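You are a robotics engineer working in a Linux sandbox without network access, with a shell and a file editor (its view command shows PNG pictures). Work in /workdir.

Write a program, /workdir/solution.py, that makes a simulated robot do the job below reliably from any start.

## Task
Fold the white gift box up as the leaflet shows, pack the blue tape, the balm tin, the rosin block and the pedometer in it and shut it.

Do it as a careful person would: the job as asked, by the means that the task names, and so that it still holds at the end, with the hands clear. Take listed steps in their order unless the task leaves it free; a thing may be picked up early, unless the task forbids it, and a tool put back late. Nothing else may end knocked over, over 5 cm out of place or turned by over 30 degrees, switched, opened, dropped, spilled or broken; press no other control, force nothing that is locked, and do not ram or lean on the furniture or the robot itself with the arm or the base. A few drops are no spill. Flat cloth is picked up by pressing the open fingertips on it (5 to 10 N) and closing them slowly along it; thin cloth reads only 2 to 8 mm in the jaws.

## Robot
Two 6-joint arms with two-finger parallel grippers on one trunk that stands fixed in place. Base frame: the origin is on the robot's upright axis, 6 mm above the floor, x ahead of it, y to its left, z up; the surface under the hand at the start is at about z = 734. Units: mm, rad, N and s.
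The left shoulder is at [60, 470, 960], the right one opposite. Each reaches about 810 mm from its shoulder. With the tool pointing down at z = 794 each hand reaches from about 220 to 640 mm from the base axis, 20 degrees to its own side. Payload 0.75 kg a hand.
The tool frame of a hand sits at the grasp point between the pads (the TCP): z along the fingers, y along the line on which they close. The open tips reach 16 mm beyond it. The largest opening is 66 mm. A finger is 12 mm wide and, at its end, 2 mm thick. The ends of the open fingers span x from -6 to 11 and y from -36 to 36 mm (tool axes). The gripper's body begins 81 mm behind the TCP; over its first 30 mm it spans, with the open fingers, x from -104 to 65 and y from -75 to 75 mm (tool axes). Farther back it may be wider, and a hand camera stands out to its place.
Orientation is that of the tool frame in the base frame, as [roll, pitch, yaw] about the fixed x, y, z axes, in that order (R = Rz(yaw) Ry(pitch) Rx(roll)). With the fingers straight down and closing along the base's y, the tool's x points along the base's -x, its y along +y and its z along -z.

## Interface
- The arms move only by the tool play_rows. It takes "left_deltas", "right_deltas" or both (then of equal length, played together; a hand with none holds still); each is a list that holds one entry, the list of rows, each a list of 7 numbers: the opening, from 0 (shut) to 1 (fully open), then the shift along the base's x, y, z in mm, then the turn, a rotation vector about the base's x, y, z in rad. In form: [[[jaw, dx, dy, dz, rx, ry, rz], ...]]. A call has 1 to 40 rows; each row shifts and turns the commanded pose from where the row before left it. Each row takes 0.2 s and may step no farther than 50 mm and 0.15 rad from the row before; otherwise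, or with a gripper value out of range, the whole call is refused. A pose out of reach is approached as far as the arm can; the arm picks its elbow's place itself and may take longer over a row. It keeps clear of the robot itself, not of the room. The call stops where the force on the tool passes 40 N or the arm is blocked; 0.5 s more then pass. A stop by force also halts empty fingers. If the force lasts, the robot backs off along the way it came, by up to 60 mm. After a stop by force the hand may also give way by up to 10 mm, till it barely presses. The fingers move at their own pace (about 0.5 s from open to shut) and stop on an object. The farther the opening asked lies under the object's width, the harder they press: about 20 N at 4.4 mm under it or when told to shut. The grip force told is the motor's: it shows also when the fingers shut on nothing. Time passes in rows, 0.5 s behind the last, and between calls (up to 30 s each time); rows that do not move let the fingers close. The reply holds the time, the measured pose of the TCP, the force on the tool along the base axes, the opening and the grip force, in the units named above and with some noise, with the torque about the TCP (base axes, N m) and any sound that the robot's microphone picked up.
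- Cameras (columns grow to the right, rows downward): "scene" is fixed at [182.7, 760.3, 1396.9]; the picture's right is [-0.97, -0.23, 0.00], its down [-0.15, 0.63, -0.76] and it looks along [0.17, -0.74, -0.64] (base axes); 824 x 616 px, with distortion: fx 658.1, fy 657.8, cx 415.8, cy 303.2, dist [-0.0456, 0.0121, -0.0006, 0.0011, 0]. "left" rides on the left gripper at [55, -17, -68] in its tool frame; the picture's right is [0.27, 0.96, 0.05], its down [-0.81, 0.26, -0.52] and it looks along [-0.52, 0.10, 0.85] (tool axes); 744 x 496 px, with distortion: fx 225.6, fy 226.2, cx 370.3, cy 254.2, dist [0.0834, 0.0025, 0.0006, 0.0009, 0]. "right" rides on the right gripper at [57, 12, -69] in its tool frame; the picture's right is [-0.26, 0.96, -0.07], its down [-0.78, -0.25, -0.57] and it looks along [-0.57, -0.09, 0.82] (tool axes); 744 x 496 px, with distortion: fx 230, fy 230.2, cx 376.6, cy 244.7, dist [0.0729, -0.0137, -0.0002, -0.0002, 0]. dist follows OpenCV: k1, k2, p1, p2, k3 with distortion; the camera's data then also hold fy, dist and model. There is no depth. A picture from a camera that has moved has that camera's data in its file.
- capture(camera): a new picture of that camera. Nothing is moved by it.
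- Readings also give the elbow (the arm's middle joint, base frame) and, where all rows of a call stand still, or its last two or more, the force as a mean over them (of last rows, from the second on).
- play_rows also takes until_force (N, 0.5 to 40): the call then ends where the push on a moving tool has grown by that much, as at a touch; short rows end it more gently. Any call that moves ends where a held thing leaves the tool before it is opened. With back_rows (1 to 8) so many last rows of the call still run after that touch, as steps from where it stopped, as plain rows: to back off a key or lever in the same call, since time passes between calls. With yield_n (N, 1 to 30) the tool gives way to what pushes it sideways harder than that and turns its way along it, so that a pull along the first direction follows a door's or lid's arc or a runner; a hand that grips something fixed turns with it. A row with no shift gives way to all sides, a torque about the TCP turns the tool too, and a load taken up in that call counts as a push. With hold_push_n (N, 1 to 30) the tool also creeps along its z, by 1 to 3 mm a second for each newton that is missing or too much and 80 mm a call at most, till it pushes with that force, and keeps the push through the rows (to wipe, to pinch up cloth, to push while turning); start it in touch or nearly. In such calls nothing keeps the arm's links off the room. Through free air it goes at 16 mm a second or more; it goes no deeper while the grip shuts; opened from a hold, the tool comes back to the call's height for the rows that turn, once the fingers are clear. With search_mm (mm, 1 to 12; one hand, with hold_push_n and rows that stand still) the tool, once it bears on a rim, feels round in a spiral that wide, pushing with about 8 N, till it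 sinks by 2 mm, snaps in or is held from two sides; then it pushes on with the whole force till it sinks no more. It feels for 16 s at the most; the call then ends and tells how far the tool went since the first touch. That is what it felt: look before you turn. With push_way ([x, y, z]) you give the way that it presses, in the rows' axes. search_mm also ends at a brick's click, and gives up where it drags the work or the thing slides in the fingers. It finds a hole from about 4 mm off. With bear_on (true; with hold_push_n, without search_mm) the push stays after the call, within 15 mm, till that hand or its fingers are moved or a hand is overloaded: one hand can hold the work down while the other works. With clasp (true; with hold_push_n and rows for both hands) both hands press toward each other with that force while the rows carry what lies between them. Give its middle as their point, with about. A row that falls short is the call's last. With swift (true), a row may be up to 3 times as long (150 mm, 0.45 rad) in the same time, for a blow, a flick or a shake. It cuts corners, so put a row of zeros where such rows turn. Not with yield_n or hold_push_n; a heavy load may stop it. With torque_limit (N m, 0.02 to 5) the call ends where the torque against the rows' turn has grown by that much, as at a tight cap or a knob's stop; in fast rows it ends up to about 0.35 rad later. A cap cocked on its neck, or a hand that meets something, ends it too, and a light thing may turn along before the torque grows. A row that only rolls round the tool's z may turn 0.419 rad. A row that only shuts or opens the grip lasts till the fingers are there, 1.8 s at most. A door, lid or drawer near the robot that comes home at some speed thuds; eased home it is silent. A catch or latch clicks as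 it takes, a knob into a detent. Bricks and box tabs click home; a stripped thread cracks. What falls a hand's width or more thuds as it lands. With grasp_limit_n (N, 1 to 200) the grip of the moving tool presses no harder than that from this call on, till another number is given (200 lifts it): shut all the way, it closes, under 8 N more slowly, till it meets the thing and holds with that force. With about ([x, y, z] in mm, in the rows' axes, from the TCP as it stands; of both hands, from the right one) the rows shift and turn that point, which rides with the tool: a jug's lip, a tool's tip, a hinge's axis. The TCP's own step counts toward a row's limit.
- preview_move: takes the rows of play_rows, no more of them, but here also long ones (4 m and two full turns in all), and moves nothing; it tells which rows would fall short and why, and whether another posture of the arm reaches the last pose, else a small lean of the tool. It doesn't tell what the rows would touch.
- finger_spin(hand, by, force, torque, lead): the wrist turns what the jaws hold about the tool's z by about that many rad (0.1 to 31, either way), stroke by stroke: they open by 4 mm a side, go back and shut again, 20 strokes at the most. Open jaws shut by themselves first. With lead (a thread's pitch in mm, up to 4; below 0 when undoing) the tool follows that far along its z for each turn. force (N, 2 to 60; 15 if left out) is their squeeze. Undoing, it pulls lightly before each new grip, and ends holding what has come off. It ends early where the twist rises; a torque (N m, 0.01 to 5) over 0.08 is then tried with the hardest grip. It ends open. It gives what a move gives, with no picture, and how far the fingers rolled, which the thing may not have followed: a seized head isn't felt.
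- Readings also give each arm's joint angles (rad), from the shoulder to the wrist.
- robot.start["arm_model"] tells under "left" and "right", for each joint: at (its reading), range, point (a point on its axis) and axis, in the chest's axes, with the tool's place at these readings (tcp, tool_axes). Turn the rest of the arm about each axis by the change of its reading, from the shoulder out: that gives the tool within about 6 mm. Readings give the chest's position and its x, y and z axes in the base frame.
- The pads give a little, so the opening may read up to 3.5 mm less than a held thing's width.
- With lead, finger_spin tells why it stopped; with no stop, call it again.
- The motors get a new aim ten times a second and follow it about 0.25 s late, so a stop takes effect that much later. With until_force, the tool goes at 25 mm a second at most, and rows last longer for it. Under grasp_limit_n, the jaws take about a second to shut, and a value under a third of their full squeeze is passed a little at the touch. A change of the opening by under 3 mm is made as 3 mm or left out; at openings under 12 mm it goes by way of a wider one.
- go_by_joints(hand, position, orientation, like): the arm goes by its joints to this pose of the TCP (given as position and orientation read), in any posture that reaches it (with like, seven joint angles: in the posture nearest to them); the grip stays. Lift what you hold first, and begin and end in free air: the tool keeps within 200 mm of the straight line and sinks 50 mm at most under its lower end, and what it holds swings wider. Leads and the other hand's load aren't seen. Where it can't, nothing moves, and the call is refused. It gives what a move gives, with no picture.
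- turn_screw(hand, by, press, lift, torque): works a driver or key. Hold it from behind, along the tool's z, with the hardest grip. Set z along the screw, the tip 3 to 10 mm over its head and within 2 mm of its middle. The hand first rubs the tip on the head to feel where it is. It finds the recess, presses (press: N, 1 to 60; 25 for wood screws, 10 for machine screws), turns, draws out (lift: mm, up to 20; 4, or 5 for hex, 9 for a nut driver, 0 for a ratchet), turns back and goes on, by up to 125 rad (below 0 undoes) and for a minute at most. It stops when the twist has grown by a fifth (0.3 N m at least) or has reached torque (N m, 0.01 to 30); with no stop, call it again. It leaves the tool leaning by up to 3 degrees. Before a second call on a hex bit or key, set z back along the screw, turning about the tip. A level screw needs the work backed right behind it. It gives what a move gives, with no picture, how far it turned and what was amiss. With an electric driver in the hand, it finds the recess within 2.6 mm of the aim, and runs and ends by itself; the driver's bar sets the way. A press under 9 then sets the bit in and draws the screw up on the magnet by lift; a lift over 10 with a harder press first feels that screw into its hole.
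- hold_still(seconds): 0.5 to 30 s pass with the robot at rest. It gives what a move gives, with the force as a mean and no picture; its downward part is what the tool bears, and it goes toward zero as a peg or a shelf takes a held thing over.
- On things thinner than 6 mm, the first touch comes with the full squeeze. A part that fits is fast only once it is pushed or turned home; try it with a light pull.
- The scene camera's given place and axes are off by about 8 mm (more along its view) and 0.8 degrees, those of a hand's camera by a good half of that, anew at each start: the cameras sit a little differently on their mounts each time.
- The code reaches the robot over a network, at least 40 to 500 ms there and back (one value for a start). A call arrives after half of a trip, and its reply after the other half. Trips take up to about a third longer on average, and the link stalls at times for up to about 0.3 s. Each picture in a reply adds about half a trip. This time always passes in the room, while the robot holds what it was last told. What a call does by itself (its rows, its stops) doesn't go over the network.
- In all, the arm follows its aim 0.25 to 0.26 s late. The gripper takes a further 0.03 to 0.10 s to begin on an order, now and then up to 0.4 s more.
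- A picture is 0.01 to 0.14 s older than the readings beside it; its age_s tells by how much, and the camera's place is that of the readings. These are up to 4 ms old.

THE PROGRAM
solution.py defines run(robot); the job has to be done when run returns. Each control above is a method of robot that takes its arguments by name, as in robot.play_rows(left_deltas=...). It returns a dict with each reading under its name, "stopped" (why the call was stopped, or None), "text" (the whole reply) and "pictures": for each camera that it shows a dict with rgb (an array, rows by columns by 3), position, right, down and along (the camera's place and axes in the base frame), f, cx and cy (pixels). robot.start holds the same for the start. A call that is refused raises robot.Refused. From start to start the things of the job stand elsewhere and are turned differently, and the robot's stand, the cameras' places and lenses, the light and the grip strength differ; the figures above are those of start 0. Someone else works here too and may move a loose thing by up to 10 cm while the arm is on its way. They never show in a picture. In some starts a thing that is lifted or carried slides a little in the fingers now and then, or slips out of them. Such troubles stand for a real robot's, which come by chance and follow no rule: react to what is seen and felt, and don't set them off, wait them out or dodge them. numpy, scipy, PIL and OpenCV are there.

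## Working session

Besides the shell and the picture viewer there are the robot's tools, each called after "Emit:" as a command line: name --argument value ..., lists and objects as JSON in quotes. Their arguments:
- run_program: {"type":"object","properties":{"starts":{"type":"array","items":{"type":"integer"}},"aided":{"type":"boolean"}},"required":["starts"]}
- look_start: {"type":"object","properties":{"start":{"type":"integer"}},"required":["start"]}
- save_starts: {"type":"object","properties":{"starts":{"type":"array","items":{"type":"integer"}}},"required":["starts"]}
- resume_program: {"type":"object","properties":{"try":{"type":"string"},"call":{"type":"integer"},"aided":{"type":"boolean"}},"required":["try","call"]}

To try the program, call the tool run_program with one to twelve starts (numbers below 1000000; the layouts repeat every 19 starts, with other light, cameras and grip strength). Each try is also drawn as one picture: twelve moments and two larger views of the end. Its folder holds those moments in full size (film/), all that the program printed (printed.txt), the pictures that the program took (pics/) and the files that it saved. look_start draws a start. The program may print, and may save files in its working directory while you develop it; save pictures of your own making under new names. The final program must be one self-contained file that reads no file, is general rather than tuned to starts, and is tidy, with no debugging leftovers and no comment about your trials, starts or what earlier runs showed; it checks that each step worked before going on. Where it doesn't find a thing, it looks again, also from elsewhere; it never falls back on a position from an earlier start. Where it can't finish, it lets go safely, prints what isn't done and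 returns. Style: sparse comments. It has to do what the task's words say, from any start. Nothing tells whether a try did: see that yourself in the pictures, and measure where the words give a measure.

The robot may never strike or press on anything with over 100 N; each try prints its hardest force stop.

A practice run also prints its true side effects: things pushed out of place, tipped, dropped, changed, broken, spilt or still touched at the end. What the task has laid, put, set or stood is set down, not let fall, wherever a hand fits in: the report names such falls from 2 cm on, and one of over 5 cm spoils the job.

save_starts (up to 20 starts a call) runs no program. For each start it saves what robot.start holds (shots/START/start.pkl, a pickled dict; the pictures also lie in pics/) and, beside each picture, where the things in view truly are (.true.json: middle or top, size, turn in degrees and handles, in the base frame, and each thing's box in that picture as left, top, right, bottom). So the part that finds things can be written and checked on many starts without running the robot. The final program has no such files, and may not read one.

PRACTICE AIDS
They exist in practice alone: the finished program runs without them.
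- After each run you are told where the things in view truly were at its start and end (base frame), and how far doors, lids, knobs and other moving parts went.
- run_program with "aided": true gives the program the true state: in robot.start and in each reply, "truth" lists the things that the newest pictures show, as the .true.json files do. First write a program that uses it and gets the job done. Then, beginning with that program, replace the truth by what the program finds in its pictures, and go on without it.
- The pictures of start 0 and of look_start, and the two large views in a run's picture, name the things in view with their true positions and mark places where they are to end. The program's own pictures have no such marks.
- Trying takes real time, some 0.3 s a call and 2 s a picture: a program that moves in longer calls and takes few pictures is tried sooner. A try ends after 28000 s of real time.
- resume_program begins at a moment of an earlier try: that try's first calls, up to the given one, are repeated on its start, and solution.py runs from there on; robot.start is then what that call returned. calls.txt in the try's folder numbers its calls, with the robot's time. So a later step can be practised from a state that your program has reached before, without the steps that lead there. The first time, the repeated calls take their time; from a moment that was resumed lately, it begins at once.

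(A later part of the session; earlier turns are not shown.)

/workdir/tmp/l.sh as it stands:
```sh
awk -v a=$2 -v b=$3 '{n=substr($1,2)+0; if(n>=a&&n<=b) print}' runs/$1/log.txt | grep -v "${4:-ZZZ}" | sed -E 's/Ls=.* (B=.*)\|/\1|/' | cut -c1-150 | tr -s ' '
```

Emit:
run_program --starts '[213,215,217,218,219]' --aided true

```text
start 213: the program ran to its end; ended at 2264 s after 789 calls; force stops 0; side effects: none; picture: runs/089_start213/film.png
truly, at the start (base frame, mm): white gift box middle [361.0, 107.0, 743.0], turned 7.0 degrees; blue tape middle [298.0, -297.0, 755.0], turned 178.0 degrees; white gift box inside top [361.0, 109.0, 744.0], turned 7.0 degrees; balm tin middle [317.0, -191.0, 755.0], turned -71.0 degrees; rosin block middle [387.0, -213.0, 755.0], turned -107.0 degrees; pedometer middle [402.0, -285.0, 754.0], turned -56.0 degrees; white gift box left front ear middle [270.0, -18.0, 743.0], turned to -0.0 degrees (shut 90.0, open 0.0); white gift box left side middle [256.0, 94.0, 743.0], turned to 0.0 degrees (shut 90.0, open 0.0); white gift box front wall middle [375.0, -3.0, 743.0], turned to -0.0 degrees (shut 90.0, open 0.0); white gift box wall top middle [378.0, -30.0, 743.0], turned to -0.0 degrees (shut 90.0, open 0.0); gift goods tray middle [357.0, -249.0, 746.0], turned -97.0 degrees; white gift box inner wall middle [382.0, -57.0, 743.0], turned to 0.0 degrees (shut 90.0, open 0.0); white gift box left back ear middle [242.0, 203.0, 743.0], turned to 0.0 degrees (shut 90.0, open 0.0); white gift box right front ear middle [480.0, 9.0, 743.0], turned to -0.0 degrees (shut 90.0, open 0.0); white gift box right side middle [466.0, 120.0, 743.0], turned to 0.0 degrees (shut 90.0, open 0.0); white gift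 box back wall middle [347.0, 217.0, 743.0], turned to -0.0 degrees (shut 90.0, open 0.0)
truly, at the end (base frame, mm): white gift box inside top [405.0, 21.0, 744.0], turned 11.0 degrees; gift goods tray middle [357.0, -249.0, 746.0], turned -97.0 degrees; white gift box back wall middle [388.0, 105.0, 767.0], turned to 88.0 degrees (shut 90.0, open 0.0); white gift box right back ear middle [443.0, 111.0, 767.0], turned to 89.4 degrees (shut 90.0, open 0.0); white gift box wall top middle [421.0, -63.0, 791.0], turned to 79.8 degrees (shut 90.0, open 0.0); white gift box front wall middle [422.0, -66.0, 767.0], turned to 89.5 degrees (shut 90.0, open 0.0); white gift box inner wall middle [420.0, -59.0, 768.0], turned to 99.2 degrees (shut 90.0, open 0.0); white gift box lid middle [404.0, 26.0, 787.0], turned to 94.3 degrees (shut 90.0, open 0.0); white gift box lid flap middle [419.0, -55.0, 765.0], turned to 85.6 degrees (shut 90.0, open 0.0); white gift box left lid wing middle [328.0, 8.0, 769.0], turned to 88.5 degrees (shut 90.0, open 0.0); white gift box right front ear middle [473.0, -53.0, 767.0], turned to 89.6 degrees (shut 90.0, open 0.0); white gift box left side middle [325.0, 3.0, 767.0], turned to 89.9 degrees (shut 90.0, open 0.0); white gift box right lid wing middle [480.0, 38.0, 769.0], turned to 88.6 degrees (shut 90.0, open 0.0); white gift box right side middle [485.0, 35.0, 767.0], turned to 89.6 degrees (shut 90.0, open 0.0); gift box leaflet middle [671.0, 163.0, 874.0], turned -107.0 degrees
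truly, parts that move: white gift box left front ear turns from 90 (shut) to 0 (open) degrees: -0 at the start, -53.2 to 147.2 on the way, 89.6 at the end; white gift box left side turns from 90 (shut) to 0 (open) degrees: 0 at the start, 0 to 153 on the way, 89.9 at the end; white gift box front wall turns from 90 (shut) to 0 (open) degrees: -0 at the start, -0 to 90.5 on the way, 89.5 at the end; white gift box wall top turns from 90 (shut) to 0 (open) degrees: -0 at the start, -0.1 to 97.3 on the way, 79.8 at the end; white gift box inner wall turns from 90 (shut) to 0 (open) degrees: 0 at the start, 0 to 109.1 on the way, 99.2 at the end; white gift box left back ear turns from 90 (shut) to 0 (open) degrees: 0 at the start, -53.2 to 148.5 on the way, 89.5 at the end; white gift box right front ear turns from 90 (shut) to 0 (open) degrees: -0 at the start, -27.6 to 148.8 on the way, 89.6 at the end; white gift box right side turns from 90 (shut) to 0 (open) degrees: 0 at the start, 0 to 146 on the way, 89.6 at the end
[372,60,11 c4.1] [372,60,11 c4.1] holds [347,58,1 c0.7] holds holds start [368,60,10 c1.6] holds start [371,63,10 c2.0] holds holds [368,67,10 c2.2] fold(1.8) fold fold fold [379,72,11 c0.3] holds strai start roll [400,45,6 c3.4] pinch fold fold [402,37,8 c2.3] raise(2.4) [390,45,23 c1.0] pinch bend bend bend trans trans trans trans [406,22,12 c0.6] pinch closi DONE

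start 215: the program ran to its end; ended at 2162 s after 858 calls; force stops 0; side effects: none; picture: runs/089_start215/film.png
truly, at the start (base frame, mm): white gift box middle [305.0, 100.0, 739.0], turned -35.0 degrees; blue tape middle [375.0, -230.0, 751.0], turned -106.0 degrees; white gift box inside top [306.0, 101.0, 740.0], turned -35.0 degrees; balm tin middle [310.0, -219.0, 751.0], turned 64.0 degrees; rosin block middle [281.0, -302.0, 751.0], turned -12.0 degrees; pedometer middle [359.0, -314.0, 750.0], turned 123.0 degrees; white gift box front wall middle [241.0, 9.0, 739.0], turned to -0.0 degrees (shut 90.0, open 0.0); white gift box right front ear middle [327.0, -53.0, 739.0], turned to -0.0 degrees (shut 90.0, open 0.0); white gift box wall top middle [226.0, -13.0, 739.0], turned to -0.0 degrees (shut 90.0, open 0.0); white gift box inner wall middle [210.0, -35.0, 739.0], turned to 0.0 degrees (shut 90.0, open 0.0); white gift box right side middle [391.0, 39.0, 739.0], turned to 0.0 degrees (shut 90.0, open 0.0); white gift box left front ear middle [154.0, 69.0, 739.0], turned to -0.0 degrees (shut 90.0, open 0.0); white gift box left side middle [219.0, 161.0, 739.0], turned to 0.0 degrees (shut 90.0, open 0.0); white gift box back wall middle [369.0, 191.0, 739.0], turned to -0.0 degrees (shut 90.0, open 0.0); white gift box right back ear middle [455.0, 130.0, 739.0], turned to 0.0 degrees (shut 90.0, open 0.0); white gift box left back ear middle [282.0, 251.0, 739.0], turned to 0.0 degrees (shut 90.0, open 0.0)
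truly, at the end (base frame, mm): white gift box inside top [406.0, 23.0, 740.0], turned 12.0 degrees; gift goods tray middle [335.0, -274.0, 742.0], turned 165.0 degrees; white gift box back wall middle [388.0, 107.0, 763.0], turned to 87.5 degrees (shut 90.0, open 0.0); white gift box right back ear middle [443.0, 115.0, 763.0], turned to 89.4 degrees (shut 90.0, open 0.0); white gift box wall top middle [424.0, -60.0, 788.0], turned to 78.6 degrees (shut 90.0, open 0.0); white gift box lid middle [405.0, 29.0, 784.0], turned to 94.8 degrees (shut 90.0, open 0.0); white gift box front wall middle [425.0, -63.0, 763.0], turned to 89.5 degrees (shut 90.0, open 0.0); white gift box inner wall middle [424.0, -56.0, 765.0], turned to 100.4 degrees (shut 90.0, open 0.0); white gift box left lid wing middle [330.0, 10.0, 765.0], turned to 89.7 degrees (shut 90.0, open 0.0); white gift box left side middle [327.0, 4.0, 763.0], turned to 89.8 degrees (shut 90.0, open 0.0); white gift box right lid wing middle [482.0, 43.0, 765.0], turned to 87.9 degrees (shut 90.0, open 0.0); white gift box right front ear middle [476.0, -49.0, 763.0], turned to 89.6 degrees (shut 90.0, open 0.0); white gift box right side middle [487.0, 39.0, 763.0], turned to 89.6 degrees (shut 90.0, open 0.0)
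truly, parts that move: white gift box front wall turns from 90 (shut) to 0 (open) degrees: -0 at the start, -0 to 90.5 on the way, 89.5 at the end; white gift box right front ear turns from 90 (shut) to 0 (open) degrees: -0 at the start, -23.2 to 149.5 on the way, 89.6 at the end; white gift box wall top turns from 90 (shut) to 0 (open) degrees: -0 at the start, -0.1 to 97.6 on the way, 78.6 at the end; white gift box inner wall turns from 90 (shut) to 0 (open) degrees: 0 at the start, 0 to 111.2 on the way, 100.4 at the end; white gift box right side turns from 90 (shut) to 0 (open) degrees: 0 at the start, 0 to 144.5 on the way, 89.6 at the end; white gift box left front ear turns from 90 (shut) to 0 (open) degrees: -0 at the start, -38.1 to 138.8 on the way, 89.6 at the end; white gift box left side turns from 90 (shut) to 0 (open) degrees: 0 at the start, 0 to 149 on the way, 89.8 at the end; white gift box back wall turns from 90 (shut) to 0 (open) degrees: -0 at the start, -2 to 90.5 on the way, 87.5 at the end
[372,100,11 c8.5] [372,100,11 c8.5] holds holds [364,75,8 c0.7] holds start [370,63,11 c0.9] holds start fold [360,96,10 c2.1] holds fold [385,91,12 c0.4] holds fold [356,96,3 c0.4] holds holds fold strai strai start roll [400,65,9 c3.5] pinch fold fold [401,61,12 c2.2] raise(2.2) [390,45,23 c1.1] pinch bend bend bend trans trans trans trans [411,27,12 c0.6] pinch closi DONE

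start 217: the program ran to its end; ended at 2009 s after 782 calls; force stops 4, the hardest at 44 N; side effects: none; picture: runs/089_start217/film.png
truly, at the start (base frame, mm): white gift box middle [320.0, 102.0, 744.0], turned -9.0 degrees; blue tape middle [461.0, -290.0, 757.0], turned -8.0 degrees; white gift box inside top [320.0, 104.0, 746.0], turned -9.0 degrees; balm tin middle [380.0, -179.0, 757.0], turned 179.0 degrees; rosin block middle [389.0, -257.0, 757.0], turned 99.0 degrees; pedometer middle [445.0, -153.0, 756.0], turned -63.0 degrees; white gift box front wall middle [303.0, -7.0, 744.0], turned to -0.0 degrees (shut 90.0, open 0.0); white gift box right side middle [425.0, 86.0, 744.0], turned to 0.0 degrees (shut 90.0, open 0.0); white gift box right front ear middle [407.0, -25.0, 744.0], turned to -0.0 degrees (shut 90.0, open 0.0); white gift box wall top middle [299.0, -35.0, 744.0], turned to -0.0 degrees (shut 90.0, open 0.0); white gift box inner wall middle [295.0, -61.0, 744.0], turned to 0.0 degrees (shut 90.0, open 0.0); white gift box left side middle [216.0, 118.0, 744.0], turned to 0.0 degrees (shut 90.0, open 0.0); white gift box left front ear middle [199.0, 7.0, 744.0], turned to -0.0 degrees (shut 90.0, open 0.0); gift goods tray middle [423.0, -227.0, 748.0], turned 10.0 degrees; white gift box back wall middle [337.0, 211.0, 744.0], turned to -0.0 degrees (shut 90.0, open 0.0); white gift box right back ear middle [441.0, 195.0, 744.0], turned to 0.0 degrees (shut 90.0, open 0.0)
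truly, at the end (base frame, mm): white gift box middle [394.0, 23.0, 744.0], turned 10.0 degrees; blue tape middle [436.0, -3.0, 756.0], turned -77.0 degrees; white gift box inside top [394.0, 25.0, 746.0], turned 10.0 degrees; balm tin middle [353.0, 52.0, 756.0], turned 151.0 degrees; rosin block middle [422.0, 67.0, 756.0], turned -79.0 degrees; pedometer middle [365.0, -15.0, 755.0], turned -78.0 degrees; white gift box wall top middle [409.0, -59.0, 793.0], turned to 79.2 degrees (shut 90.0, open 0.0); white gift box left front ear middle [358.0, -68.0, 768.0], turned to 89.6 degrees (shut 90.0, open 0.0); white gift box right lid wing middle [434.0, 235.0, 811.0], turned to 87.9 degrees (shut 90.0, open 0.0); white gift box lid flap middle [344.0, 297.0, 847.0], turned to 68.9 degrees (shut 90.0, open 0.0); white gift box inner wall middle [408.0, -55.0, 770.0], turned to 99.8 degrees (shut 90.0, open 0.0); white gift box front wall middle [410.0, -62.0, 768.0], turned to 89.5 degrees (shut 90.0, open 0.0); white gift box lid middle [357.0, 226.0, 793.0], turned to 9.7 degrees (shut 90.0, open 0.0); white gift box left side middle [314.0, 9.0, 768.0], turned to 90.1 degrees (shut 90.0, open 0.0); white gift box right front ear middle [460.0, -49.0, 768.0], turned to 89.6 degrees (shut 90.0, open 0.0); white gift box left lid wing middle [282.0, 207.0, 811.0], turned to 89.6 degrees (shut 90.0, open 0.0)
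truly, parts that move: white gift box front wall turns from 90 (shut) to 0 (open) degrees: -0 at the start, -0 to 90.5 on the way, 89.5 at the end; white gift box right side turns from 90 (shut) to 0 (open) degrees: 0 at the start, 0 to 144.4 on the way, 90 at the end; white gift box right front ear turns from 90 (shut) to 0 (open) degrees: -0 at the start, -23 to 143.4 on the way, 89.6 at the end; white gift box wall top turns from 90 (shut) to 0 (open) degrees: -0 at the start, -0.1 to 96.7 on the way, 79.2 at the end; white gift box inner wall turns from 90 (shut) to 0 (open) degrees: 0 at the start, 0 to 111.3 on the way, 99.8 at the end; white gift box left side turns from 90 (shut) to 0 (open) degrees: 0 at the start, 0 to 147.4 on the way, 90.1 at the end; white gift box left front ear turns from 90 (shut) to 0 (open) degrees: -0 at the start, -31 to 147.4 on the way, 89.6 at the end; white gift box back wall turns from 90 (shut) to 0 (open) degrees: -0 at the start, -2 to 43.2 on the way, 15.9 at the end
[372,80,11 c3.3] [372,80,11 c3.2] holds start start [379,107,13 c0.5] holds fold fold [373,107,7 c0.3] holds fold fold strai strai start roll [390,55,6 c3.2] pinch fold fold [393,43,9 c2.3] raise(2.3) [390,35,23 c0.9] pinch bend bend bend trans trans trans trans [390,25,10 c3.4] pinch [390,34,8 c3.3] closi(3.4) !#717 a move was cut short (stopped in row 38 (left hand): the force on the tool ! [390,34,8 c3.2] closi(3.4) !#736 a move was cut short (stopped in row 36 (left hand): the force on the tool ! [390,33,8 c3.3] closi(3.5) !#755 a move was cut short (stopped in row 36 (left hand): the force on the tool ! [390,33,8 c3.4] closi(3.5) !#773 a move was cut short (stopped in row 36 (left hand): the force on the tool ! FAIL #782 shut:2001 Failed('the lid would not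 stay shut')

start 218: the program ran to its end; ended at 2172 s after 780 calls; force stops 0; side effects: none; picture: runs/089_start218/film.png
truly, at the start (base frame, mm): white gift box middle [429.0, 254.0, 743.0], turned 0.0 degrees; blue tape middle [442.0, -130.0, 756.0], turned -52.0 degrees; white gift box inside top [429.0, 255.0, 745.0], turned 0.0 degrees; balm tin middle [513.0, -124.0, 756.0], turned 15.0 degrees; rosin block middle [498.0, -207.0, 756.0], turned 172.0 degrees; pedometer middle [568.0, -216.0, 755.0], turned 77.0 degrees; white gift box left front ear middle [324.0, 141.0, 743.0], turned to -0.0 degrees (shut 90.0, open 0.0); white gift box left side middle [324.0, 254.0, 743.0], turned to 0.0 degrees (shut 90.0, open 0.0); white gift box front wall middle [429.0, 143.0, 743.0], turned to -0.0 degrees (shut 90.0, open 0.0); white gift box wall top middle [429.0, 116.0, 743.0], turned to -0.0 degrees (shut 90.0, open 0.0); white gift box inner wall middle [429.0, 89.0, 743.0], turned to 0.0 degrees (shut 90.0, open 0.0); gift goods tray middle [508.0, -170.0, 747.0], turned -162.0 degrees; white gift box left back ear middle [324.0, 364.0, 743.0], turned to 0.0 degrees (shut 90.0, open 0.0); white gift box back wall middle [429.0, 365.0, 743.0], turned to -0.0 degrees (shut 90.0, open 0.0); white gift box right front ear middle [535.0, 141.0, 743.0], turned to -0.0 degrees (shut 90.0, open 0.0); white gift box right side middle [535.0, 254.0, 743.0], turned to 0.0 degrees (shut 90.0, open 0.0)
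truly, at the end (base frame, mm): white gift box inside top [439.0, 62.0, 745.0], turned 19.0 degrees; white gift box back wall middle [411.0, 143.0, 767.0], turned to 87.5 degrees (shut 90.0, open 0.0); white gift box lid middle [437.0, 67.0, 788.0], turned to 94.8 degrees (shut 90.0, open 0.0); gift goods tray middle [506.0, -169.0, 747.0], turned -163.0 degrees; white gift box left lid wing middle [365.0, 39.0, 769.0], turned to 88.6 degrees (shut 90.0, open 0.0); white gift box left side middle [363.0, 33.0, 767.0], turned to 90.0 degrees (shut 90.0, open 0.0); white gift box right lid wing middle [511.0, 90.0, 769.0], turned to 88.8 degrees (shut 90.0, open 0.0); white gift box right side middle [517.0, 87.0, 767.0], turned to 90.1 degrees (shut 90.0, open 0.0); white gift box wall top middle [467.0, -19.0, 792.0], turned to 79.0 degrees (shut 90.0, open 0.0); white gift box front wall middle [468.0, -22.0, 767.0], turned to 89.5 degrees (shut 90.0, open 0.0); white gift box inner wall middle [466.0, -15.0, 769.0], turned to 99.9 degrees (shut 90.0, open 0.0); white gift box lid flap middle [464.0, -11.0, 765.0], turned to 84.9 degrees (shut 90.0, open 0.0); white gift box right front ear middle [516.0, -2.0, 767.0], turned to 89.6 degrees (shut 90.0, open 0.0)
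truly, parts that move: white gift box left front ear turns from 90 (shut) to 0 (open) degrees: -0 at the start, -27.9 to 146.8 on the way, 89.6 at the end; white gift box left side turns from 90 (shut) to 0 (open) degrees: 0 at the start, 0 to 146.4 on the way, 90 at the end; white gift box front wall turns from 90 (shut) to 0 (open) degrees: -0 at the start, -0 to 90.5 on the way, 89.5 at the end; white gift box wall top turns from 90 (shut) to 0 (open) degrees: -0 at the start, -0.1 to 97.6 on the way, 79 at the end; white gift box inner wall turns from 90 (shut) to 0 (open) degrees: 0 at the start, 0 to 111.3 on the way, 99.9 at the end; white gift box left back ear turns from 90 (shut) to 0 (open) degrees: 0 at the start, -27.9 to 147.4 on the way, 89.4 at the end; white gift box back wall turns from 90 (shut) to 0 (open) degrees: -0 at the start, -2 to 90.5 on the way, 87.5 at the end; white gift box right front ear turns from 90 (shut) to 0 (open) degrees: -0 at the start, -17.3 to 144.7 on the way, 89.6 at the end
[372,110,11 c5.4] [382,90,8 c2.4] pinch holds(18.0) holds holds start start fold fold fold fold strai strai start roll [430,45,9 c3.1] pinch fold fold [429,43,11 c2.1] raise(2.1) [390,45,23 c0.9] pinch bend [418,38,30 c0.4] pinch bend bend trans trans trans trans [440,70,20 c0.9] pinch pinch closi DONE

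start 219: the program ran to its end; ended at 2219 s after 791 calls; force stops 0; side effects: none; picture: runs/089_start219/film.png
truly, at the start (base frame, mm): white gift box middle [388.0, 245.0, 746.0], turned -11.0 degrees; blue tape middle [343.0, -82.0, 759.0], turned -26.0 degrees; white gift box inside top [389.0, 246.0, 748.0], turned -11.0 degrees; balm tin middle [269.0, -125.0, 759.0], turned 178.0 degrees; rosin block middle [404.0, -139.0, 759.0], turned -70.0 degrees; pedometer middle [343.0, -201.0, 758.0], turned -52.0 degrees; gift goods tray middle [344.0, -129.0, 750.0], turned -139.0 degrees; white gift box inner wall middle [357.0, 83.0, 746.0], turned to 0.0 degrees (shut 90.0, open 0.0); white gift box left front ear middle [264.0, 154.0, 746.0], turned to -0.0 degrees (shut 90.0, open 0.0); white gift box front wall middle [367.0, 136.0, 746.0], turned to -0.0 degrees (shut 90.0, open 0.0); white gift box wall top middle [362.0, 109.0, 746.0], turned to -0.0 degrees (shut 90.0, open 0.0); white gift box left side middle [285.0, 265.0, 746.0], turned to 0.0 degrees (shut 90.0, open 0.0); white gift box right front ear middle [471.0, 114.0, 746.0], turned to -0.0 degrees (shut 90.0, open 0.0); white gift box right side middle [492.0, 225.0, 746.0], turned to 0.0 degrees (shut 90.0, open 0.0); white gift box left back ear middle [306.0, 373.0, 746.0], turned to 0.0 degrees (shut 90.0, open 0.0); white gift box back wall middle [409.0, 353.0, 746.0], turned to -0.0 degrees (shut 90.0, open 0.0)
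truly, at the end (base frame, mm): white gift box middle [398.0, 141.0, 746.0], turned 22.0 degrees; white gift box inside top [397.0, 142.0, 748.0], turned 22.0 degrees; white gift box back wall middle [365.0, 222.0, 770.0], turned to 87.5 degrees (shut 90.0, open 0.0); white gift box right back ear middle [417.0, 239.0, 770.0], turned to 89.4 degrees (shut 90.0, open 0.0); white gift box lid middle [395.0, 147.0, 791.0], turned to 94.8 degrees (shut 90.0, open 0.0); white gift box left lid wing middle [324.0, 116.0, 772.0], turned to 88.9 degrees (shut 90.0, open 0.0); white gift box left side middle [322.0, 110.0, 770.0], turned to 90.3 degrees (shut 90.0, open 0.0); white gift box right lid wing middle [468.0, 174.0, 772.0], turned to 88.5 degrees (shut 90.0, open 0.0); gift goods tray middle [337.0, -138.0, 750.0], turned -140.0 degrees; white gift box right side middle [474.0, 171.0, 770.0], turned to 89.6 degrees (shut 90.0, open 0.0); white gift box wall top middle [429.0, 63.0, 795.0], turned to 78.8 degrees (shut 90.0, open 0.0); white gift box inner wall middle [428.0, 67.0, 772.0], turned to 100.1 degrees (shut 90.0, open 0.0); white gift box front wall middle [430.0, 60.0, 770.0], turned to 89.5 degrees (shut 90.0, open 0.0); white gift box right front ear middle [478.0, 83.0, 770.0], turned to 89.6 degrees (shut 90.0, open 0.0)
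truly, parts that move: white gift box inner wall turns from 90 (shut) to 0 (open) degrees: 0 at the start, 0 to 111.1 on the way, 100.1 at the end; white gift box left front ear turns from 90 (shut) to 0 (open) degrees: -0 at the start, -36.1 to 147.9 on the way, 89.6 at the end; white gift box front wall turns from 90 (shut) to 0 (open) degrees: -0 at the start, -0 to 90.5 on the way, 89.5 at the end; white gift box wall top turns from 90 (shut) to 0 (open) degrees: -0 at the start, -0.1 to 97.4 on the way, 78.8 at the end; white gift box left side turns from 90 (shut) to 0 (open) degrees: 0 at the start, 0 to 148.5 on the way, 90.3 at the end; white gift box right front ear turns from 90 (shut) to 0 (open) degrees: -0 at the start, -27.9 to 148 on the way, 89.6 at the end; white gift box right side turns from 90 (shut) to 0 (open) degrees: 0 at the start, 0 to 146.5 on the way, 89.6 at the end; white gift box left back ear turns from 90 (shut) to 0 (open) degrees: 0 at the start, -36 to 149.6 on the way, 89.4 at the end
[372,130,8 c36.7] [382,90,8 c2.3] pinch holds holds start start fold fold fold fold strai strai start roll [430,45,9 c2.9] pinch fold fold [431,33,9 c2.0] raise(2.0) [420,35,23 c1.7] pinch bend bend [441,53,14 c0.8] pinch bend [405,16,22 c0.8] pinch trans trans trans trans [407,142,22 c0.3] pinch pinch closi DONE
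```

```bash
cd /workdir && sh tmp/l.sh 089_start217 678 740 | cut -c1-200; ls runs/089_start217/*.pkl | tail -8 | tr '\n' ' '; ls runs/089_start217/pics/*.png | tail -30 | xargs -n1 basename | tr '\n' ' '
```

```text
#678 pedometer 2 443,-151,-62 h0 445,-153,756,-63,0
#679 r(-2,-178,38.5)e(-0,-0,1)w56F(1,0,-2)6
#680 r(-3,-178,10.9)e(-1,0,-1)w56F(0,-0,0)6
#681 r(-3,-178,10.9)e(-1,0,-1)w39F(0,-0,0)6
#682 r(-3,-177,58.0)e(-1,1,-1)w39F(1,0,0)9
#683 r(-36,-33,77.4)e(-1,-0,1)w39F(0,0,-1)21
#684 r(-35,-32,21.1)e(-0,1,1)w39F(1,-0,-1)6
#685 r(-36,-32,10.7)e(-1,1,0)w39F(1,-0,-0)8
#686 r(-37,-33,9.8)e(-2,-0,-1)w50F(1,-0,1)23
#687 r(-35,-32,80.2)e(-0,1,-1)w50F(0,-0,1)8
#690 pedometer 1 360,-29,-68 h0 362,-28,755,-68,0
#690 ######## return_tray
#692 tray 425,-225,10 423,-227,748,10
#692 ######## shut
#696 see (379,16,21) B=16 lid=10 Lw=90 Rw=88 flap=69 | err [ 0.9 -0.9] 0.6 I-3 q 592 279 621
#696 >> [390,25,10 c3.4]
#696 5s
#696 ===== pinches cost 0.00 | r j1 0.30 room 109 [0,0]
#698 glance (379,16,21) B=16 lid=9 Lw=90 Rw=88 flap=69 | err [1.3 0.8] 0.3 I-3 q 94 39 97
#699 r(-2,-85,35.1)e(-1,-0,-1)w36F(-1,-1,1)7
#700 r(-2,-85,27.5)e(-1,-0,-0)w36F(-0,-0,1)6
#701 r(-2,-85,26.4)e(-1,-0,-2)w8F(0,-0,1)5
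#702 r(-4,-78,26.4)e(-0,-1,-2)w8F(0,0,1)22
#703 r(-4,-78,26.8)e(-0,-1,-2)w36F(-0,0,1)9
#704 r(-5,-78,80.0)e(-1,-1,-3)w36F(-0,-0,2)8
#710 see (390,24,10) B=17 lid=10 Lw=90 Rw=88 flap=69 | err [ 0.1 -0.2] 0.7 I-3 q 545 283 582
#710 >> [390,34,8 c3.3]
#710 4s
#710 ===== closings cost 3.43 | l j2 0.12 room -4 [0,0] | r j1 0.43 room 58 [0,0,48] | apart 109
#712 glance (390,24,11) B=17 lid=9 Lw=91 Rw=88 flap=69 | err [-0. 0.6] 0.4 I-3 q 88 64 91
#713 r(2,-99,42.7)e(2,0,1)w0F(-1,-2,0)9
#714 r(-2,-100,40.6)e(-2,-1,-1)w0F(1,-0,0)5
#715 r(1,-99,42.0)e(1,-0,0)w0F(0,1,-0)14
#716 r(0,-90,42.0)e(0,-0,-0)w0F(-1,-1,0)15
#717 r(1,-90,42.3)e(1,-0,0)w0F(-1,-1,0)2
#717 [ stopped in row 38 (left hand): the force on the tool passed its limit at 43 N (the readings are from after the stop); the commanded pose is 
#717 >> !#717 a move was cut short (stopped in row 38 (left hand): the force on the tool !
#717 trial > shut > close_lid > hover > goto > swing > play > send
#718 r(1,-90,42.3)e(0,0,0)w0F(0,0,-0)2
#719 r(-0,-91,68.7)e(-1,-1,-5)w0F(-1,-2,3)18
#727 see (390,24,10) B=17 lid=10 Lw=90 Rw=88 flap=69 | err [-0. -0.6] 0.6 I-3 q 538 270 573
#731 see (390,24,11) B=17 lid=10 Lw=90 Rw=88 flap=69 | err [ 0.1 -0.2] 0.5 I-3 q 544 275 581
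#731 >> [390,34,8 c3.2]
#731 4s
#731 ===== closings cost 3.38 | l j2 0.12 room -4 [0,0] | r j1 0.43 room 58 [0,0,48] | apart 109
#733 glance (390,24,11) B=17 lid=9 Lw=91 Rw=88 flap=69 | err [-0.2 0.4] 0.3 I-3 q 93 60 100
#734 r(0,-99,42.4)e(0,0,0)w0F(1,0,-1)14
#735 r(1,-89,42.3)e(1,0,0)w0F(-1,-0,0)16
#736 r(1,-89,42.2)e(1,0,0)w0F(-1,-0,1)2
#736 [ stopped in row 36 (left hand): the force on the tool passed its limit at 44 N (the readings are from after the stop); the commanded pose is 
#736 >> !#736 a move was cut short (stopped in row 36 (left hand): the force on the tool !
#736 trial > shut > close_lid > hover > goto > swing > play > send
#737 r(1,-89,42.2)e(-0,-0,-0)w0F(-0,-0,0)2
#738 r(-0,-90,69.1)e(-1,-1,-4)w0F(-1,-3,3)17
runs/089_start217/ck_720.pkl runs/089_start217/ck_727.pkl runs/089_start217/ck_739.pkl runs/089_start217/ck_745.pkl runs/089_start217/ck_758.pkl runs/089_start217/ck_764.pkl runs/089_start217/ck_776.pkl runs/089_start217/data.pkl 741_right.png 743_right.png 746_left.png 747_right.png 749_right.png 759_left.png 760_right.png 761_scene.png 763_right.png 776_left.png 777_right.png 778_scene.png 781_left.png 782_right.png 784_right.png 794_left.png 795_right.png 796_scene.png 799_left.png 800_right.png 802_right.png 813_left.png 814_right.png 815_scene.png 818_left.png 819_right.png 821_right.png 831_left.png 832_right.png 833_scene.png 
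```

```bash
cd /workdir && grep -h "closings cost" runs/079_*/log.txt runs/085_*/log.txt runs/089_*/log.txt | cut -c7-130
```

```text
==== closings cost 0.25 | l j2 0.24 room 28 [0,15] | r j1 0.38 room 58 [0,0,48] | apart 109
==== closings cost 1.93 | l j2 0.00 room 12 [0,15] | r j1 0.22 room 52 [0,-15,48] | apart 113
==== closings cost 0.33 | l j2 0.22 room 16 [0,0] | r j1 0.08 room 52 [0,-15,48] | apart 109
==== closings cost 0.46 | l j2 0.12 room 27 [0,15] | r j1 0.37 room 58 [0,0,48] | apart 109
==== closings cost 0.33 | l j2 0.27 room 15 [0,15] | r j1 0.37 room 19 [0,0,48] | apart 109
==== closings cost 0.37 | l j2 0.25 room 13 [0,0] | r j1 0.24 room 58 [0,0,48] | apart 109
==== closings cost 0.00 | l j2 0.34 room 32 [0,0] | r j1 0.17 room 58 [0,0,48] | apart 109
==== closings cost 0.09 | l j2 0.56 room 91 [0,15] | r j1 0.18 room 58 [0,0,48] | apart 109
==== closings cost 0.65 | l j2 0.09 room 24 [0,15] | r j1 0.32 room 58 [0,0,48] | apart 109
==== closings cost 0.14 | l j2 0.18 room 21 [0,15] | r j1 0.14 room 52 [0,-15,48] | apart 113
==== closings cost 0.79 | l j2 0.08 room 24 [0,15] | r j1 0.28 room 58 [0,0,48] | apart 109
==== closings cost 0.36 | l j2 0.26 room 22 [0,15] | r j1 0.36 room 58 [0,0,48] | apart 109
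==== closings cost 0.80 | l j2 0.07 room 25 [0,15] | r j1 0.37 room 51 [0,0,48] | apart 109
==== closings cost 0.31 | l j2 0.26 room 27 [0,15] | r j1 0.37 room 58 [0,0,48] | apart 109
==== closings cost 0.12 | l j1 0.49 room 91 [0,15] | r j1 0.37 room 58 [0,0,48] | apart 109
==== closings cost 0.29 | l j2 0.27 room 19 [0,15] | r j1 0.40 room 58 [0,0,48] | apart 109
==== closings cost 0.26 | l j2 0.21 room 19 [0,0] | r j1 0.09 room 52 [0,-15,48] | apart 109
==== closings cost 1.51 | l j2 0.13 room 4 [0,0] | r j1 0.38 room 58 [0,0,48] | apart 109
==== closings cost 0.13 | l j2 0.15 room 27 [0,15] | r j1 0.24 room 52 [0,-15,48] | apart 113
==== closings cost 0.14 | l j2 0.28 room 21 [0,15] | r j1 0.34 room 58 [0,0,48] | apart 109
==== closings cost 0.12 | l j2 0.29 room 22 [0,15] | r j1 0.19 room 52 [0,-15,48] | apart 113
==== closings cost 0.40 | l j2 0.13 room 17 [0,15] | r j1 0.37 room 58 [0,0,48] | apart 109
==== closings cost 0.41 | l j2 0.08 room 13 [0,15] | r j1 0.19 room 52 [0,-15,48] | apart 113
==== closings cost 0.57 | l j2 0.23 room 91 [0,15] | r j1 0.21 room 52 [0,-15,48] | apart 113
==== closings cost 0.36 | l j2 0.31 room 15 [0,15] | r j1 0.16 room 40 [0,0,48] | apart 109
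==== closings cost 0.43 | l j2 0.13 room 24 [0,15] | r j1 0.34 room 58 [0,0,48] | apart 109
==== closings cost 0.27 | l j2 0.30 room 19 [0,15] | r j1 0.40 room 58 [0,0,48] | apart 109
==== closings cost 0.24 | l j2 0.30 room 23 [0,15] | r j1 0.36 room 58 [0,0,48] | apart 109
==== closings cost 3.43 | l j2 0.12 room -4 [0,0] | r j1 0.43 room 58 [0,0,48] | apart 109
==== closings cost 3.38 | l j2 0.12 room -4 [0,0] | r j1 0.43 room 58 [0,0,48] | apart 109
==== closings cost 3.50 | l j2 0.12 room -4 [0,0] | r j1 0.43 room 58 [0,0,48] | apart 109
==== closings cost 3.53 | l j2 0.12 room -4 [0,0] | r j1 0.43 room 58 [0,0,48] | apart 109
==== closings cost 0.33 | l j2 0.22 room 17 [0,15] | r j1 0.12 room 58 [0,0,48] | apart 109
==== closings cost 0.33 | l j2 0.09 room 15 [0,15] | r j1 0.19 room 52 [0,-15,48] | apart 113
```

```bash
cd /workdir && n=$(grep "= raise_lid" runs/089_start217/log.txt | head -1 | cut -c2-4); sh tmp/l.sh 089_start217 $((n-3)) $((n+40)) | cut -c1-220; grep "see (" runs/089_start217/log.txt | sed 's/Ls.*B=/B=/' | cut -c1-90 | tail -22 | head -12; grep -m1 "stopped in row" runs/089_start217/log.txt
```

```text
#479 see (382,44,6) B=2 lid=-2 | err [ 1.5 -0.7] 0.2 q 531 198 553
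#479 >> [393,43,9 c2.3]
#479 2s
#479 ===== raise_lid cost 2.32 | r j4 0.34 room 43 [-20,-90,-25] | l j2 0.23 room 54 [35,90,0] | apart 47
#481 l(1,357,71.0)e(1,1,-1)w0F(-0,-0,0)7
#482 glance (382,44,6) B=2 | err [1.3 1.3] 0.2 q 58 38 58
#483 l(1,355,71.0)e(1,1,-1)w0F(-0,-0,0)6 r(-82,-21,21.3)e(-0,-0,-1)w30F(-1,-0,1)11
#484 l(1,355,71.0)e(1,1,-1)w0F(-0,-0,0)7 r(-82,-21,12.4)e(-1,-1,-2)w30F(-1,-0,2)15
#485 l(1,355,71.0)e(1,1,-1)w0F(-0,-0,0)6 r(-83,-18,13.0)e(-1,2,-1)w2F(1,-6,3)8
#486 l(1,355,71.0)e(1,1,-1)w0F(-0,-0,1)7 r(-81,-33,37.8)e(0,-1,-2)w2F(0,-0,1)17
#487 l(1,315,11.9)e(1,0,1)w0F(1,-3,-3)10 r(-81,-33,38.3)e(0,-1,-2)w2F(-0,-1,1)17
#488 l(1,315,11.6)e(1,1,0)w0F(1,-3,-2)8 r(-83,-24,12.7)e(-1,-4,-1)w2F(0,4,-9)22
#489 l(1,315,11.4)e(1,1,0)w0F(0,-2,-1)10 r(-83,-24,12.7)e(-1,-4,-1)w2F(0,4,-9)21
#490 l(0,173,209.4)e(0,174,4)w0F(20,-139,-92)13 r(-83,-24,12.7)e(-1,-4,-1)w2F(-1,5,-9)19
#491 l(0,-1,204.8)e(0,0,-0)w0F(1,-0,-0)16 r(-83,-24,12.7)e(-1,-4,-1)w2F(-0,5,-9)18
#493 l(3,248,161.9)e(3,-35,-91)w0F(-65,187,212)7 r(-83,-23,12.5)e(-2,-3,-1)w2F(-0,4,-8)19
#494 l(-0,283,254.0)e(-0,0,1)w0F(0,-1,-2)8 r(-83,-23,12.5)e(-2,-3,-1)w2F(-0,4,-8)18
#496 r(-81,-20,15.3)e(0,0,1)w2F(1,0,-1)6
#497 r(-81,-19,16.1)e(1,1,1)w30F(-0,1,-1)8
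#498 r(-81,-20,69.3)e(0,-0,0)w30F(-0,1,-0)9
#504 see (381,44,6) B=41 lid=11 | err [1. 0.2] 0.1 q 411 175 428
#504 ######## fold_lid
#504 >> [390,35,23 c0.9]
#504 4s
#504 ===== pinches cost 0.00 | r j1 0.21 room 96 [0,0]
#506 glance (382,44,6) B=41 lid=11 | err [1.2 1.1] 0.1 q 86 43 97
#507 r(-0,-83,36.3)e(0,1,0)w36F(0,-0,-0)5
#508 r(-0,-84,28.2)e(-0,-0,0)w36F(-0,-1,0)6
#509 r(-1,-84,27.7)e(-0,-0,-0)w8F(-0,-0,1)8
#510 r(31,-91,28.5)e(1,-0,0)w8F(0,1,-1)25
#511 r(32,-91,29.7)e(3,0,1)w36F(0,1,-1)19
#512 r(31,-92,82.1)e(2,-1,-1)w36F(-1,0,1)9
#517 see (391,35,23) B=40 lid=11 | err [ 0.6 -0.4] 0.5 I-3 q 475 159 490
#432 see (389,54,7) Ls=90 Rs=90 Lf=90 Rf=90 Lb=-15 Rb=-10 F=90 T=80 I=99 | err [ 0.8 -0.1]
#453 see (385,49,6) Ls=90 Rs=90 Lf=90 Rf=90 Lb=86 Rb=-10 F=90 T=80 I=99 | err [ 1.7 -0.1] 
#479 see (382,44,6) B=2 lid=-2 | err [ 1.5 -0.7] 0.2  q 531 198 553
#504 see (381,44,6) B=41 lid=11 | err [1.  0.2] 0.1  q 411 175 428
#517 see (391,35,23) B=40 lid=11 | err [ 0.6 -0.4] 0.5 I-3 q 475 159 490
#522 see (391,35,22) B=41 lid=11 | err [ 0.2 -0.7] 0.6 I-3 q 468 175 482
#548 see (385,28,22) B=40 lid=11 Rw=88 flap=-5 | err [ 0.6 -0.5] 0.4 Lf-3 I-3 q 520 232 55
#573 see (380,22,22) B=41 lid=8 Lw=90 Rw=88 flap=-18 | err [ 1.2 -0.7] 0.5 I-3 q 570 302 5
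#599 see (378,19,21) B=12 lid=10 Lw=90 Rw=88 flap=69 | err [ 0.8 -0.7] 0.3 I-3 lid+6 flap-
#605 see (378,19,21) B=16 lid=10 Lw=90 Rw=88 flap=69 | err [ 1.  -0.5] 0.4 Lf-3 I-3 q 598 
#627 see (378,19,21) B=16 lid=10 Lw=90 Rw=88 flap=69 | err [ 1.  -0.4] 0.3 I-3 q 588 271 6
#651 see (378,19,21) B=17 lid=10 Lw=90 Rw=88 flap=69 | err [ 0.8 -0.5] 0.5 I-3 q 594 278 6
#717    [ stopped in row 38 (left hand): the force on the tool passed its limit at 43 N (the readings are from after the stop); the commanded pose is now the me ]
```

```bash
cd /workdir && cat dev/harness.py
```

```text
import pickle, base64, zlib, io, traceback, time, sys
np.set_printoptions(precision=1,suppress=True,linewidth=200)
SHORT={'left side':'Ls','right side':'Rs','left front ear':'Lf','right front ear':'Rf','left back ear':'Lb','right back ear':'Rb','front':'F','top':'T','inner':'I','back':'B','lid':'lid','left wing':'Lw','right wing':'Rw','flap':'flap'}
LONG={'front wall':'front','wall top':'top','inner wall':'inner','back wall':'back','left lid wing':'left wing','right lid wing':'right wing','lid flap':'flap','':'floor'}
MOCK='MOCK' in globals(); JOB=[]; DATA=[]; BRIEF=[]; LOGF=open('log.txt','w')
f0=lambda v:','.join(f'{x:.0f}' for x in v)
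def log(*a): print(f'#{JOB[0].robot.n}' if JOB else '',*a,file=LOGF,flush=True)
def brief(s): BRIEF.append(s); log('>>',s)
def xyyaw(T): return f0([*T[:2,3],deg(heading(T))])
def show(b): return f'({xyyaw(b.place)}) '+' '.join(f'{s}={b.angles[n]:.0f}' for n,s in SHORT.items() if abs(b.angles[n])>1.5)
class Spy:
    def __init__(s,robot): s.r=robot; s.start=robot.start; s.Refused=robot.Refused; s.n=0; s.keys=set(robot.start)|{'taken'}; s.truth={}; s.raw=None
    def __getattr__(s,k):
        f=getattr(s.r,k)
        def g(**kw):
            s.n+=1
            try: r=f(**kw)
            except s.Refused as e: s.n-=1; log('   ',k,'refused',str(e)[:100]); raise
            if k=='capture': s.truth.update({t['name']:t for t in r.get('truth',[])}); s.raw=r['pictures'][kw['camera']]
            else: s.truth={}
            if k=='play_rows':
                j=JOB[0]; o=''
                for a in j.arms:
                    a.read(r)
                    if a.busy and j.box:
                        R=j.box.place; p=apply(inv(R),a.at[:3,3])
                        o+=f" {a.name[0]}({f0(p[:2])},{p[2]:.1f})e({f0(p-apply(inv(R),a.target[:3,3]))})w{a.width:.0f}F({f0(a.push@R[:3,:3])}){norm(r[a.name+'_wrist_force']):.0f}"
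                if o: log('      ',o)
            for l in r['text'].splitlines():
                if k!='capture' and l.split(':')[0] not in s.keys and 'allow a turn' not in l and 'stops so far' not in l and '_mean ' not in l: log('   [',l[:150],']')
            return r
        return g
class Pk(pickle.Pickler):
    def persistent_id(s,o):
        if isinstance(o,Spy): return 'spy'
        if isinstance(o,type) and o.__module__==Spy.__module__: return o.__name__
def true_box(job,names=()):
    """true box in the true frame"""
    spy=job.robot
    for more in (0,1):
        b=Box(np.eye(4),getattr(job,'tb',job.box).angles); got=[]; seen=set()
        for t in spy.truth.values():
            n=LONG.get(t['name'][15:],t['name'][15:])
            if t['name'].startswith('white gift box') and n in PANELS: b.angles[n]=t.get('now',0); seen.add(n); got+=[(n,t['centre'])]*(n not in ('lid','flap','left wing','right wing'))
        if more or (len(got)>3 and set(names)<=seen): break
        spy.capture(camera='scene')
    if len(got)<3: return None
    def mid(n):
        o=np.array(PANELS[n][3]); return np.r_[(o.min(0)+o.max(0))/2,0]-Y*1.5*(n=='inner')
    P=np.array([apply(b.frame(n),mid(n)) for n,_ in got]); Q=np.array([c for _,c in got]); p,q=P-P.mean(0),Q-Q.mean(0)
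    R=rot(Z*np.arctan2(np.cross(p,q)[:,2].sum(),(p*q)[:,:2].sum())); b.place=pose(R,Q.mean(0)-R@P.mean(0)); b.place[2,3]=job.box.place[2,3]
    b.seen=seen; job.tb=b; return b
def wrap(cls,name):
    def deco(f):
        old=getattr(cls,name); setattr(cls,name,lambda *a,**k:f(old,*a,**k))
    return deco
AIDED=lambda j:'truth' in j.robot.start or bool(j.robot.truth)
@wrap(Observer,'picture')
def _(old,j,arm=None):
    v=old(j,arm); v.raw={**j.robot.raw,'rgb':int(np.asarray(j.robot.raw['rgb']).sum())}; return v
@wrap(View,'calibrate')
def _(old,v,*a): v.cal=a; old(v,*a)
def tracked(old,j,views,names,kind,tr):
    if MOCK: return j.box
    t0=time.process_time(); est=None if OPT.get('truth')=='only' else old(); t0=time.process_time()-t0
    tb=true_box(j,names) if AIDED(j) else None
    if tb:
        if getattr(j,'regauge',True): j.gauge=j.box.place@inv(tb.place); j.regauge=False; log('gauge',j.box.place[:2,3]-tb.place[:2,3],deg(heading(j.gauge)).round(1))
        tb=Box(j.gauge@tb.place,{n:tb.angles[n] if n in tb.seen else (est or j.box).angles[n] for n in PANELS})
    DATA.append(dict(n=j.robot.n,kind=kind,prior=Box(j.box.place,j.box.angles).__dict__,names=list(names),true=tb and tb.__dict__.copy(),est=est and est.__dict__.copy(),views=[(v.raw,v.cal) for v in views]))
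    o=f'{kind} '+(show(tb or est) if tb or est else 'LOST')
    if tb and 'only'!=OPT.get('truth'):
        o+=' | LOST' if not est else f' | err {est.place[:2,3]-tb.place[:2,3]} {deg(heading(est.place)-heading(tb.place)):.1f} '+' '.join(f'{s}{est.angles[n]-tb.angles[n]:+.0f}' for n,s in SHORT.items() if abs(est.angles[n]-tb.angles[n])>2.5)
    log(o,'q',*getattr(tr,'q',''))
    return (tb or est or j.box) if OPT.get('truth') else est
@wrap(Tracker,'refine')
def _(old,t,*a):
    r=old(t,*a); t.q=r[1:]; return r
@wrap(Tracker,'search')
def _(old,t,*a): return tracked(lambda:old(t,*a),JOB[0],t.views,t.names,'see',t)
@wrap(Tracker,'follow')
def _(old,t): return tracked(lambda:old(t),JOB[0],t.views,(),'  glance',t)
if MOCK: Tracker.__init__=lambda t,v,tab,prior,names=():t.__dict__.update(views=v,names=names)
@wrap(Observer,'touch')
def _(old,j,arm):
    v=old(j,arm); j.regauge=True; log('calibrated',arm.name,j.survey.sound,abs(j.survey.misses).max().round(1),len(j.survey.sightings),arm.offset*1000,arm.mount[3:],f'z {j.survey.z:.1f} rms {np.sqrt(np.mean(j.survey.misses**2)):.2f}',np.array(j.survey.places)); return v
def why(j,os,cost):
    s=f'cost {cost:.2f}'
    for o in os:
        m=np.minimum(o.q-o.arm.limits[:,0],o.arm.limits[:,1]-o.q).min(0)
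        s+=f' | {o.arm.name[0]} j{m.argmin()} {m.min():.2f} room {j.room(o.balls):.0f} '+str([a for a in o.path.args if not isinstance(a,np.ndarray)]).replace(' ','')
    return s+(f' | apart {clearance(os[0].balls,os[1].balls):.0f}' if len(os)>1 else '')
@wrap(Planner,'choose')
def _(old,j,*lists,limit=4):
    os,cost=j.weigh(*lists); name=os[0].path.func.__qualname__.split('.')[1]
    if name!='watch' or cost>1.5: log('=====',name,why(j,os,cost))
    if name not in ('watch','touch'): BRIEF.append(name.split('_')[0][:5]+(f'({cost:.1f})' if cost>1.5 else ''))
    if cost>limit: raise Failed('no room')
    return os
@wrap(Job,'station')
def _(old,j,*a):
    t0=time.process_time(); r=old(j,*a); brief(f'[{xyyaw(r[0])} c{r[1]:.1f}]'); log(f'{time.process_time()-t0:.0f}s'); return r
@wrap(Planner,'let_go')
def _(old,j):
    e=sys.exc_info()[1]; brief(f'!#{j.robot.n} {str(e)[:75]}!'); log(' > '.join(f'{t.name}' for t in traceback.extract_tb(e.__traceback__))); old(j)
@wrap(Job,'observe')
def _(old,j,*a):
    if sys._getframe(2).f_code.co_name in ('fold','pack','shut'): checkpoint(j)
    old(j,*a)
@wrap(Good,'find')
def _(old,g,views,z):
    ok=old(g,views,z); t=JOB[0].robot.truth.get(g.name); log('   ',g.name,len(views),ok and xyyaw(g.place)+f' h{g.place[2,3]-z:.0f}',t and f0([*t['centre'],t['yaw'],t['tilt']])); return ok
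Good.__getstate__=lambda g:{**g.__dict__,'view':None}
@wrap(Observer,'find_tray')
def _(old,j):
    old(j); t=j.robot.truth.get('gift goods tray'); log('tray',xyyaw(j.tray),t and f0([*t['centre'],t['yaw']]))
def checkpoint(job):
    if MOCK: return
    with open(f'ck_{job.robot.n}.pkl','wb') as f:
        b=io.BytesIO(); Pk(b).dump((job,job.robot.n)); f.write(zlib.compress(b.getvalue()))
Table.__getstate__=lambda t:{**t.__dict__,'to_edge':t.to_edge.round().astype('f4'),'to_things':np.minimum(t.to_things,80).round().astype('f4')}
def run(robot):
    spy=Spy(robot)
    if STATE:
        class Up(pickle.Unpickler):
            def persistent_load(s,k): return spy if k=='spy' else globals()[k]
        job,spy.n=Up(io.BytesIO(zlib.decompress(base64.b64decode(STATE)))).load()
    else: job=Job(spy); job.stage='find_blank'
    JOB.append(job); stages=list(Job.STAGES)
    try:
        if 'exp' in OPT: globals()[OPT['exp']](job)
        for job.stage in stages[stages.index(job.stage):stages.index(OPT.get('to',stages[-1]))+1]:
            log('########',job.stage); getattr(job,job.stage)()
        for a in job.arms: job.park(a)
        brief('DONE')
    except Exception as e:
        brief(f'FAIL #{spy.n} '+'>'.join(f'{t.name}:{t.lineno}' for t in traceback.extract_tb(e.__traceback__)[1:] if t.name not in ('_','<lambda>'))+' '+repr(e)[:100])
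    print(' '.join(BRIEF)[-900:]); pickle.dump(DATA,open('data.pkl','wb'))
```

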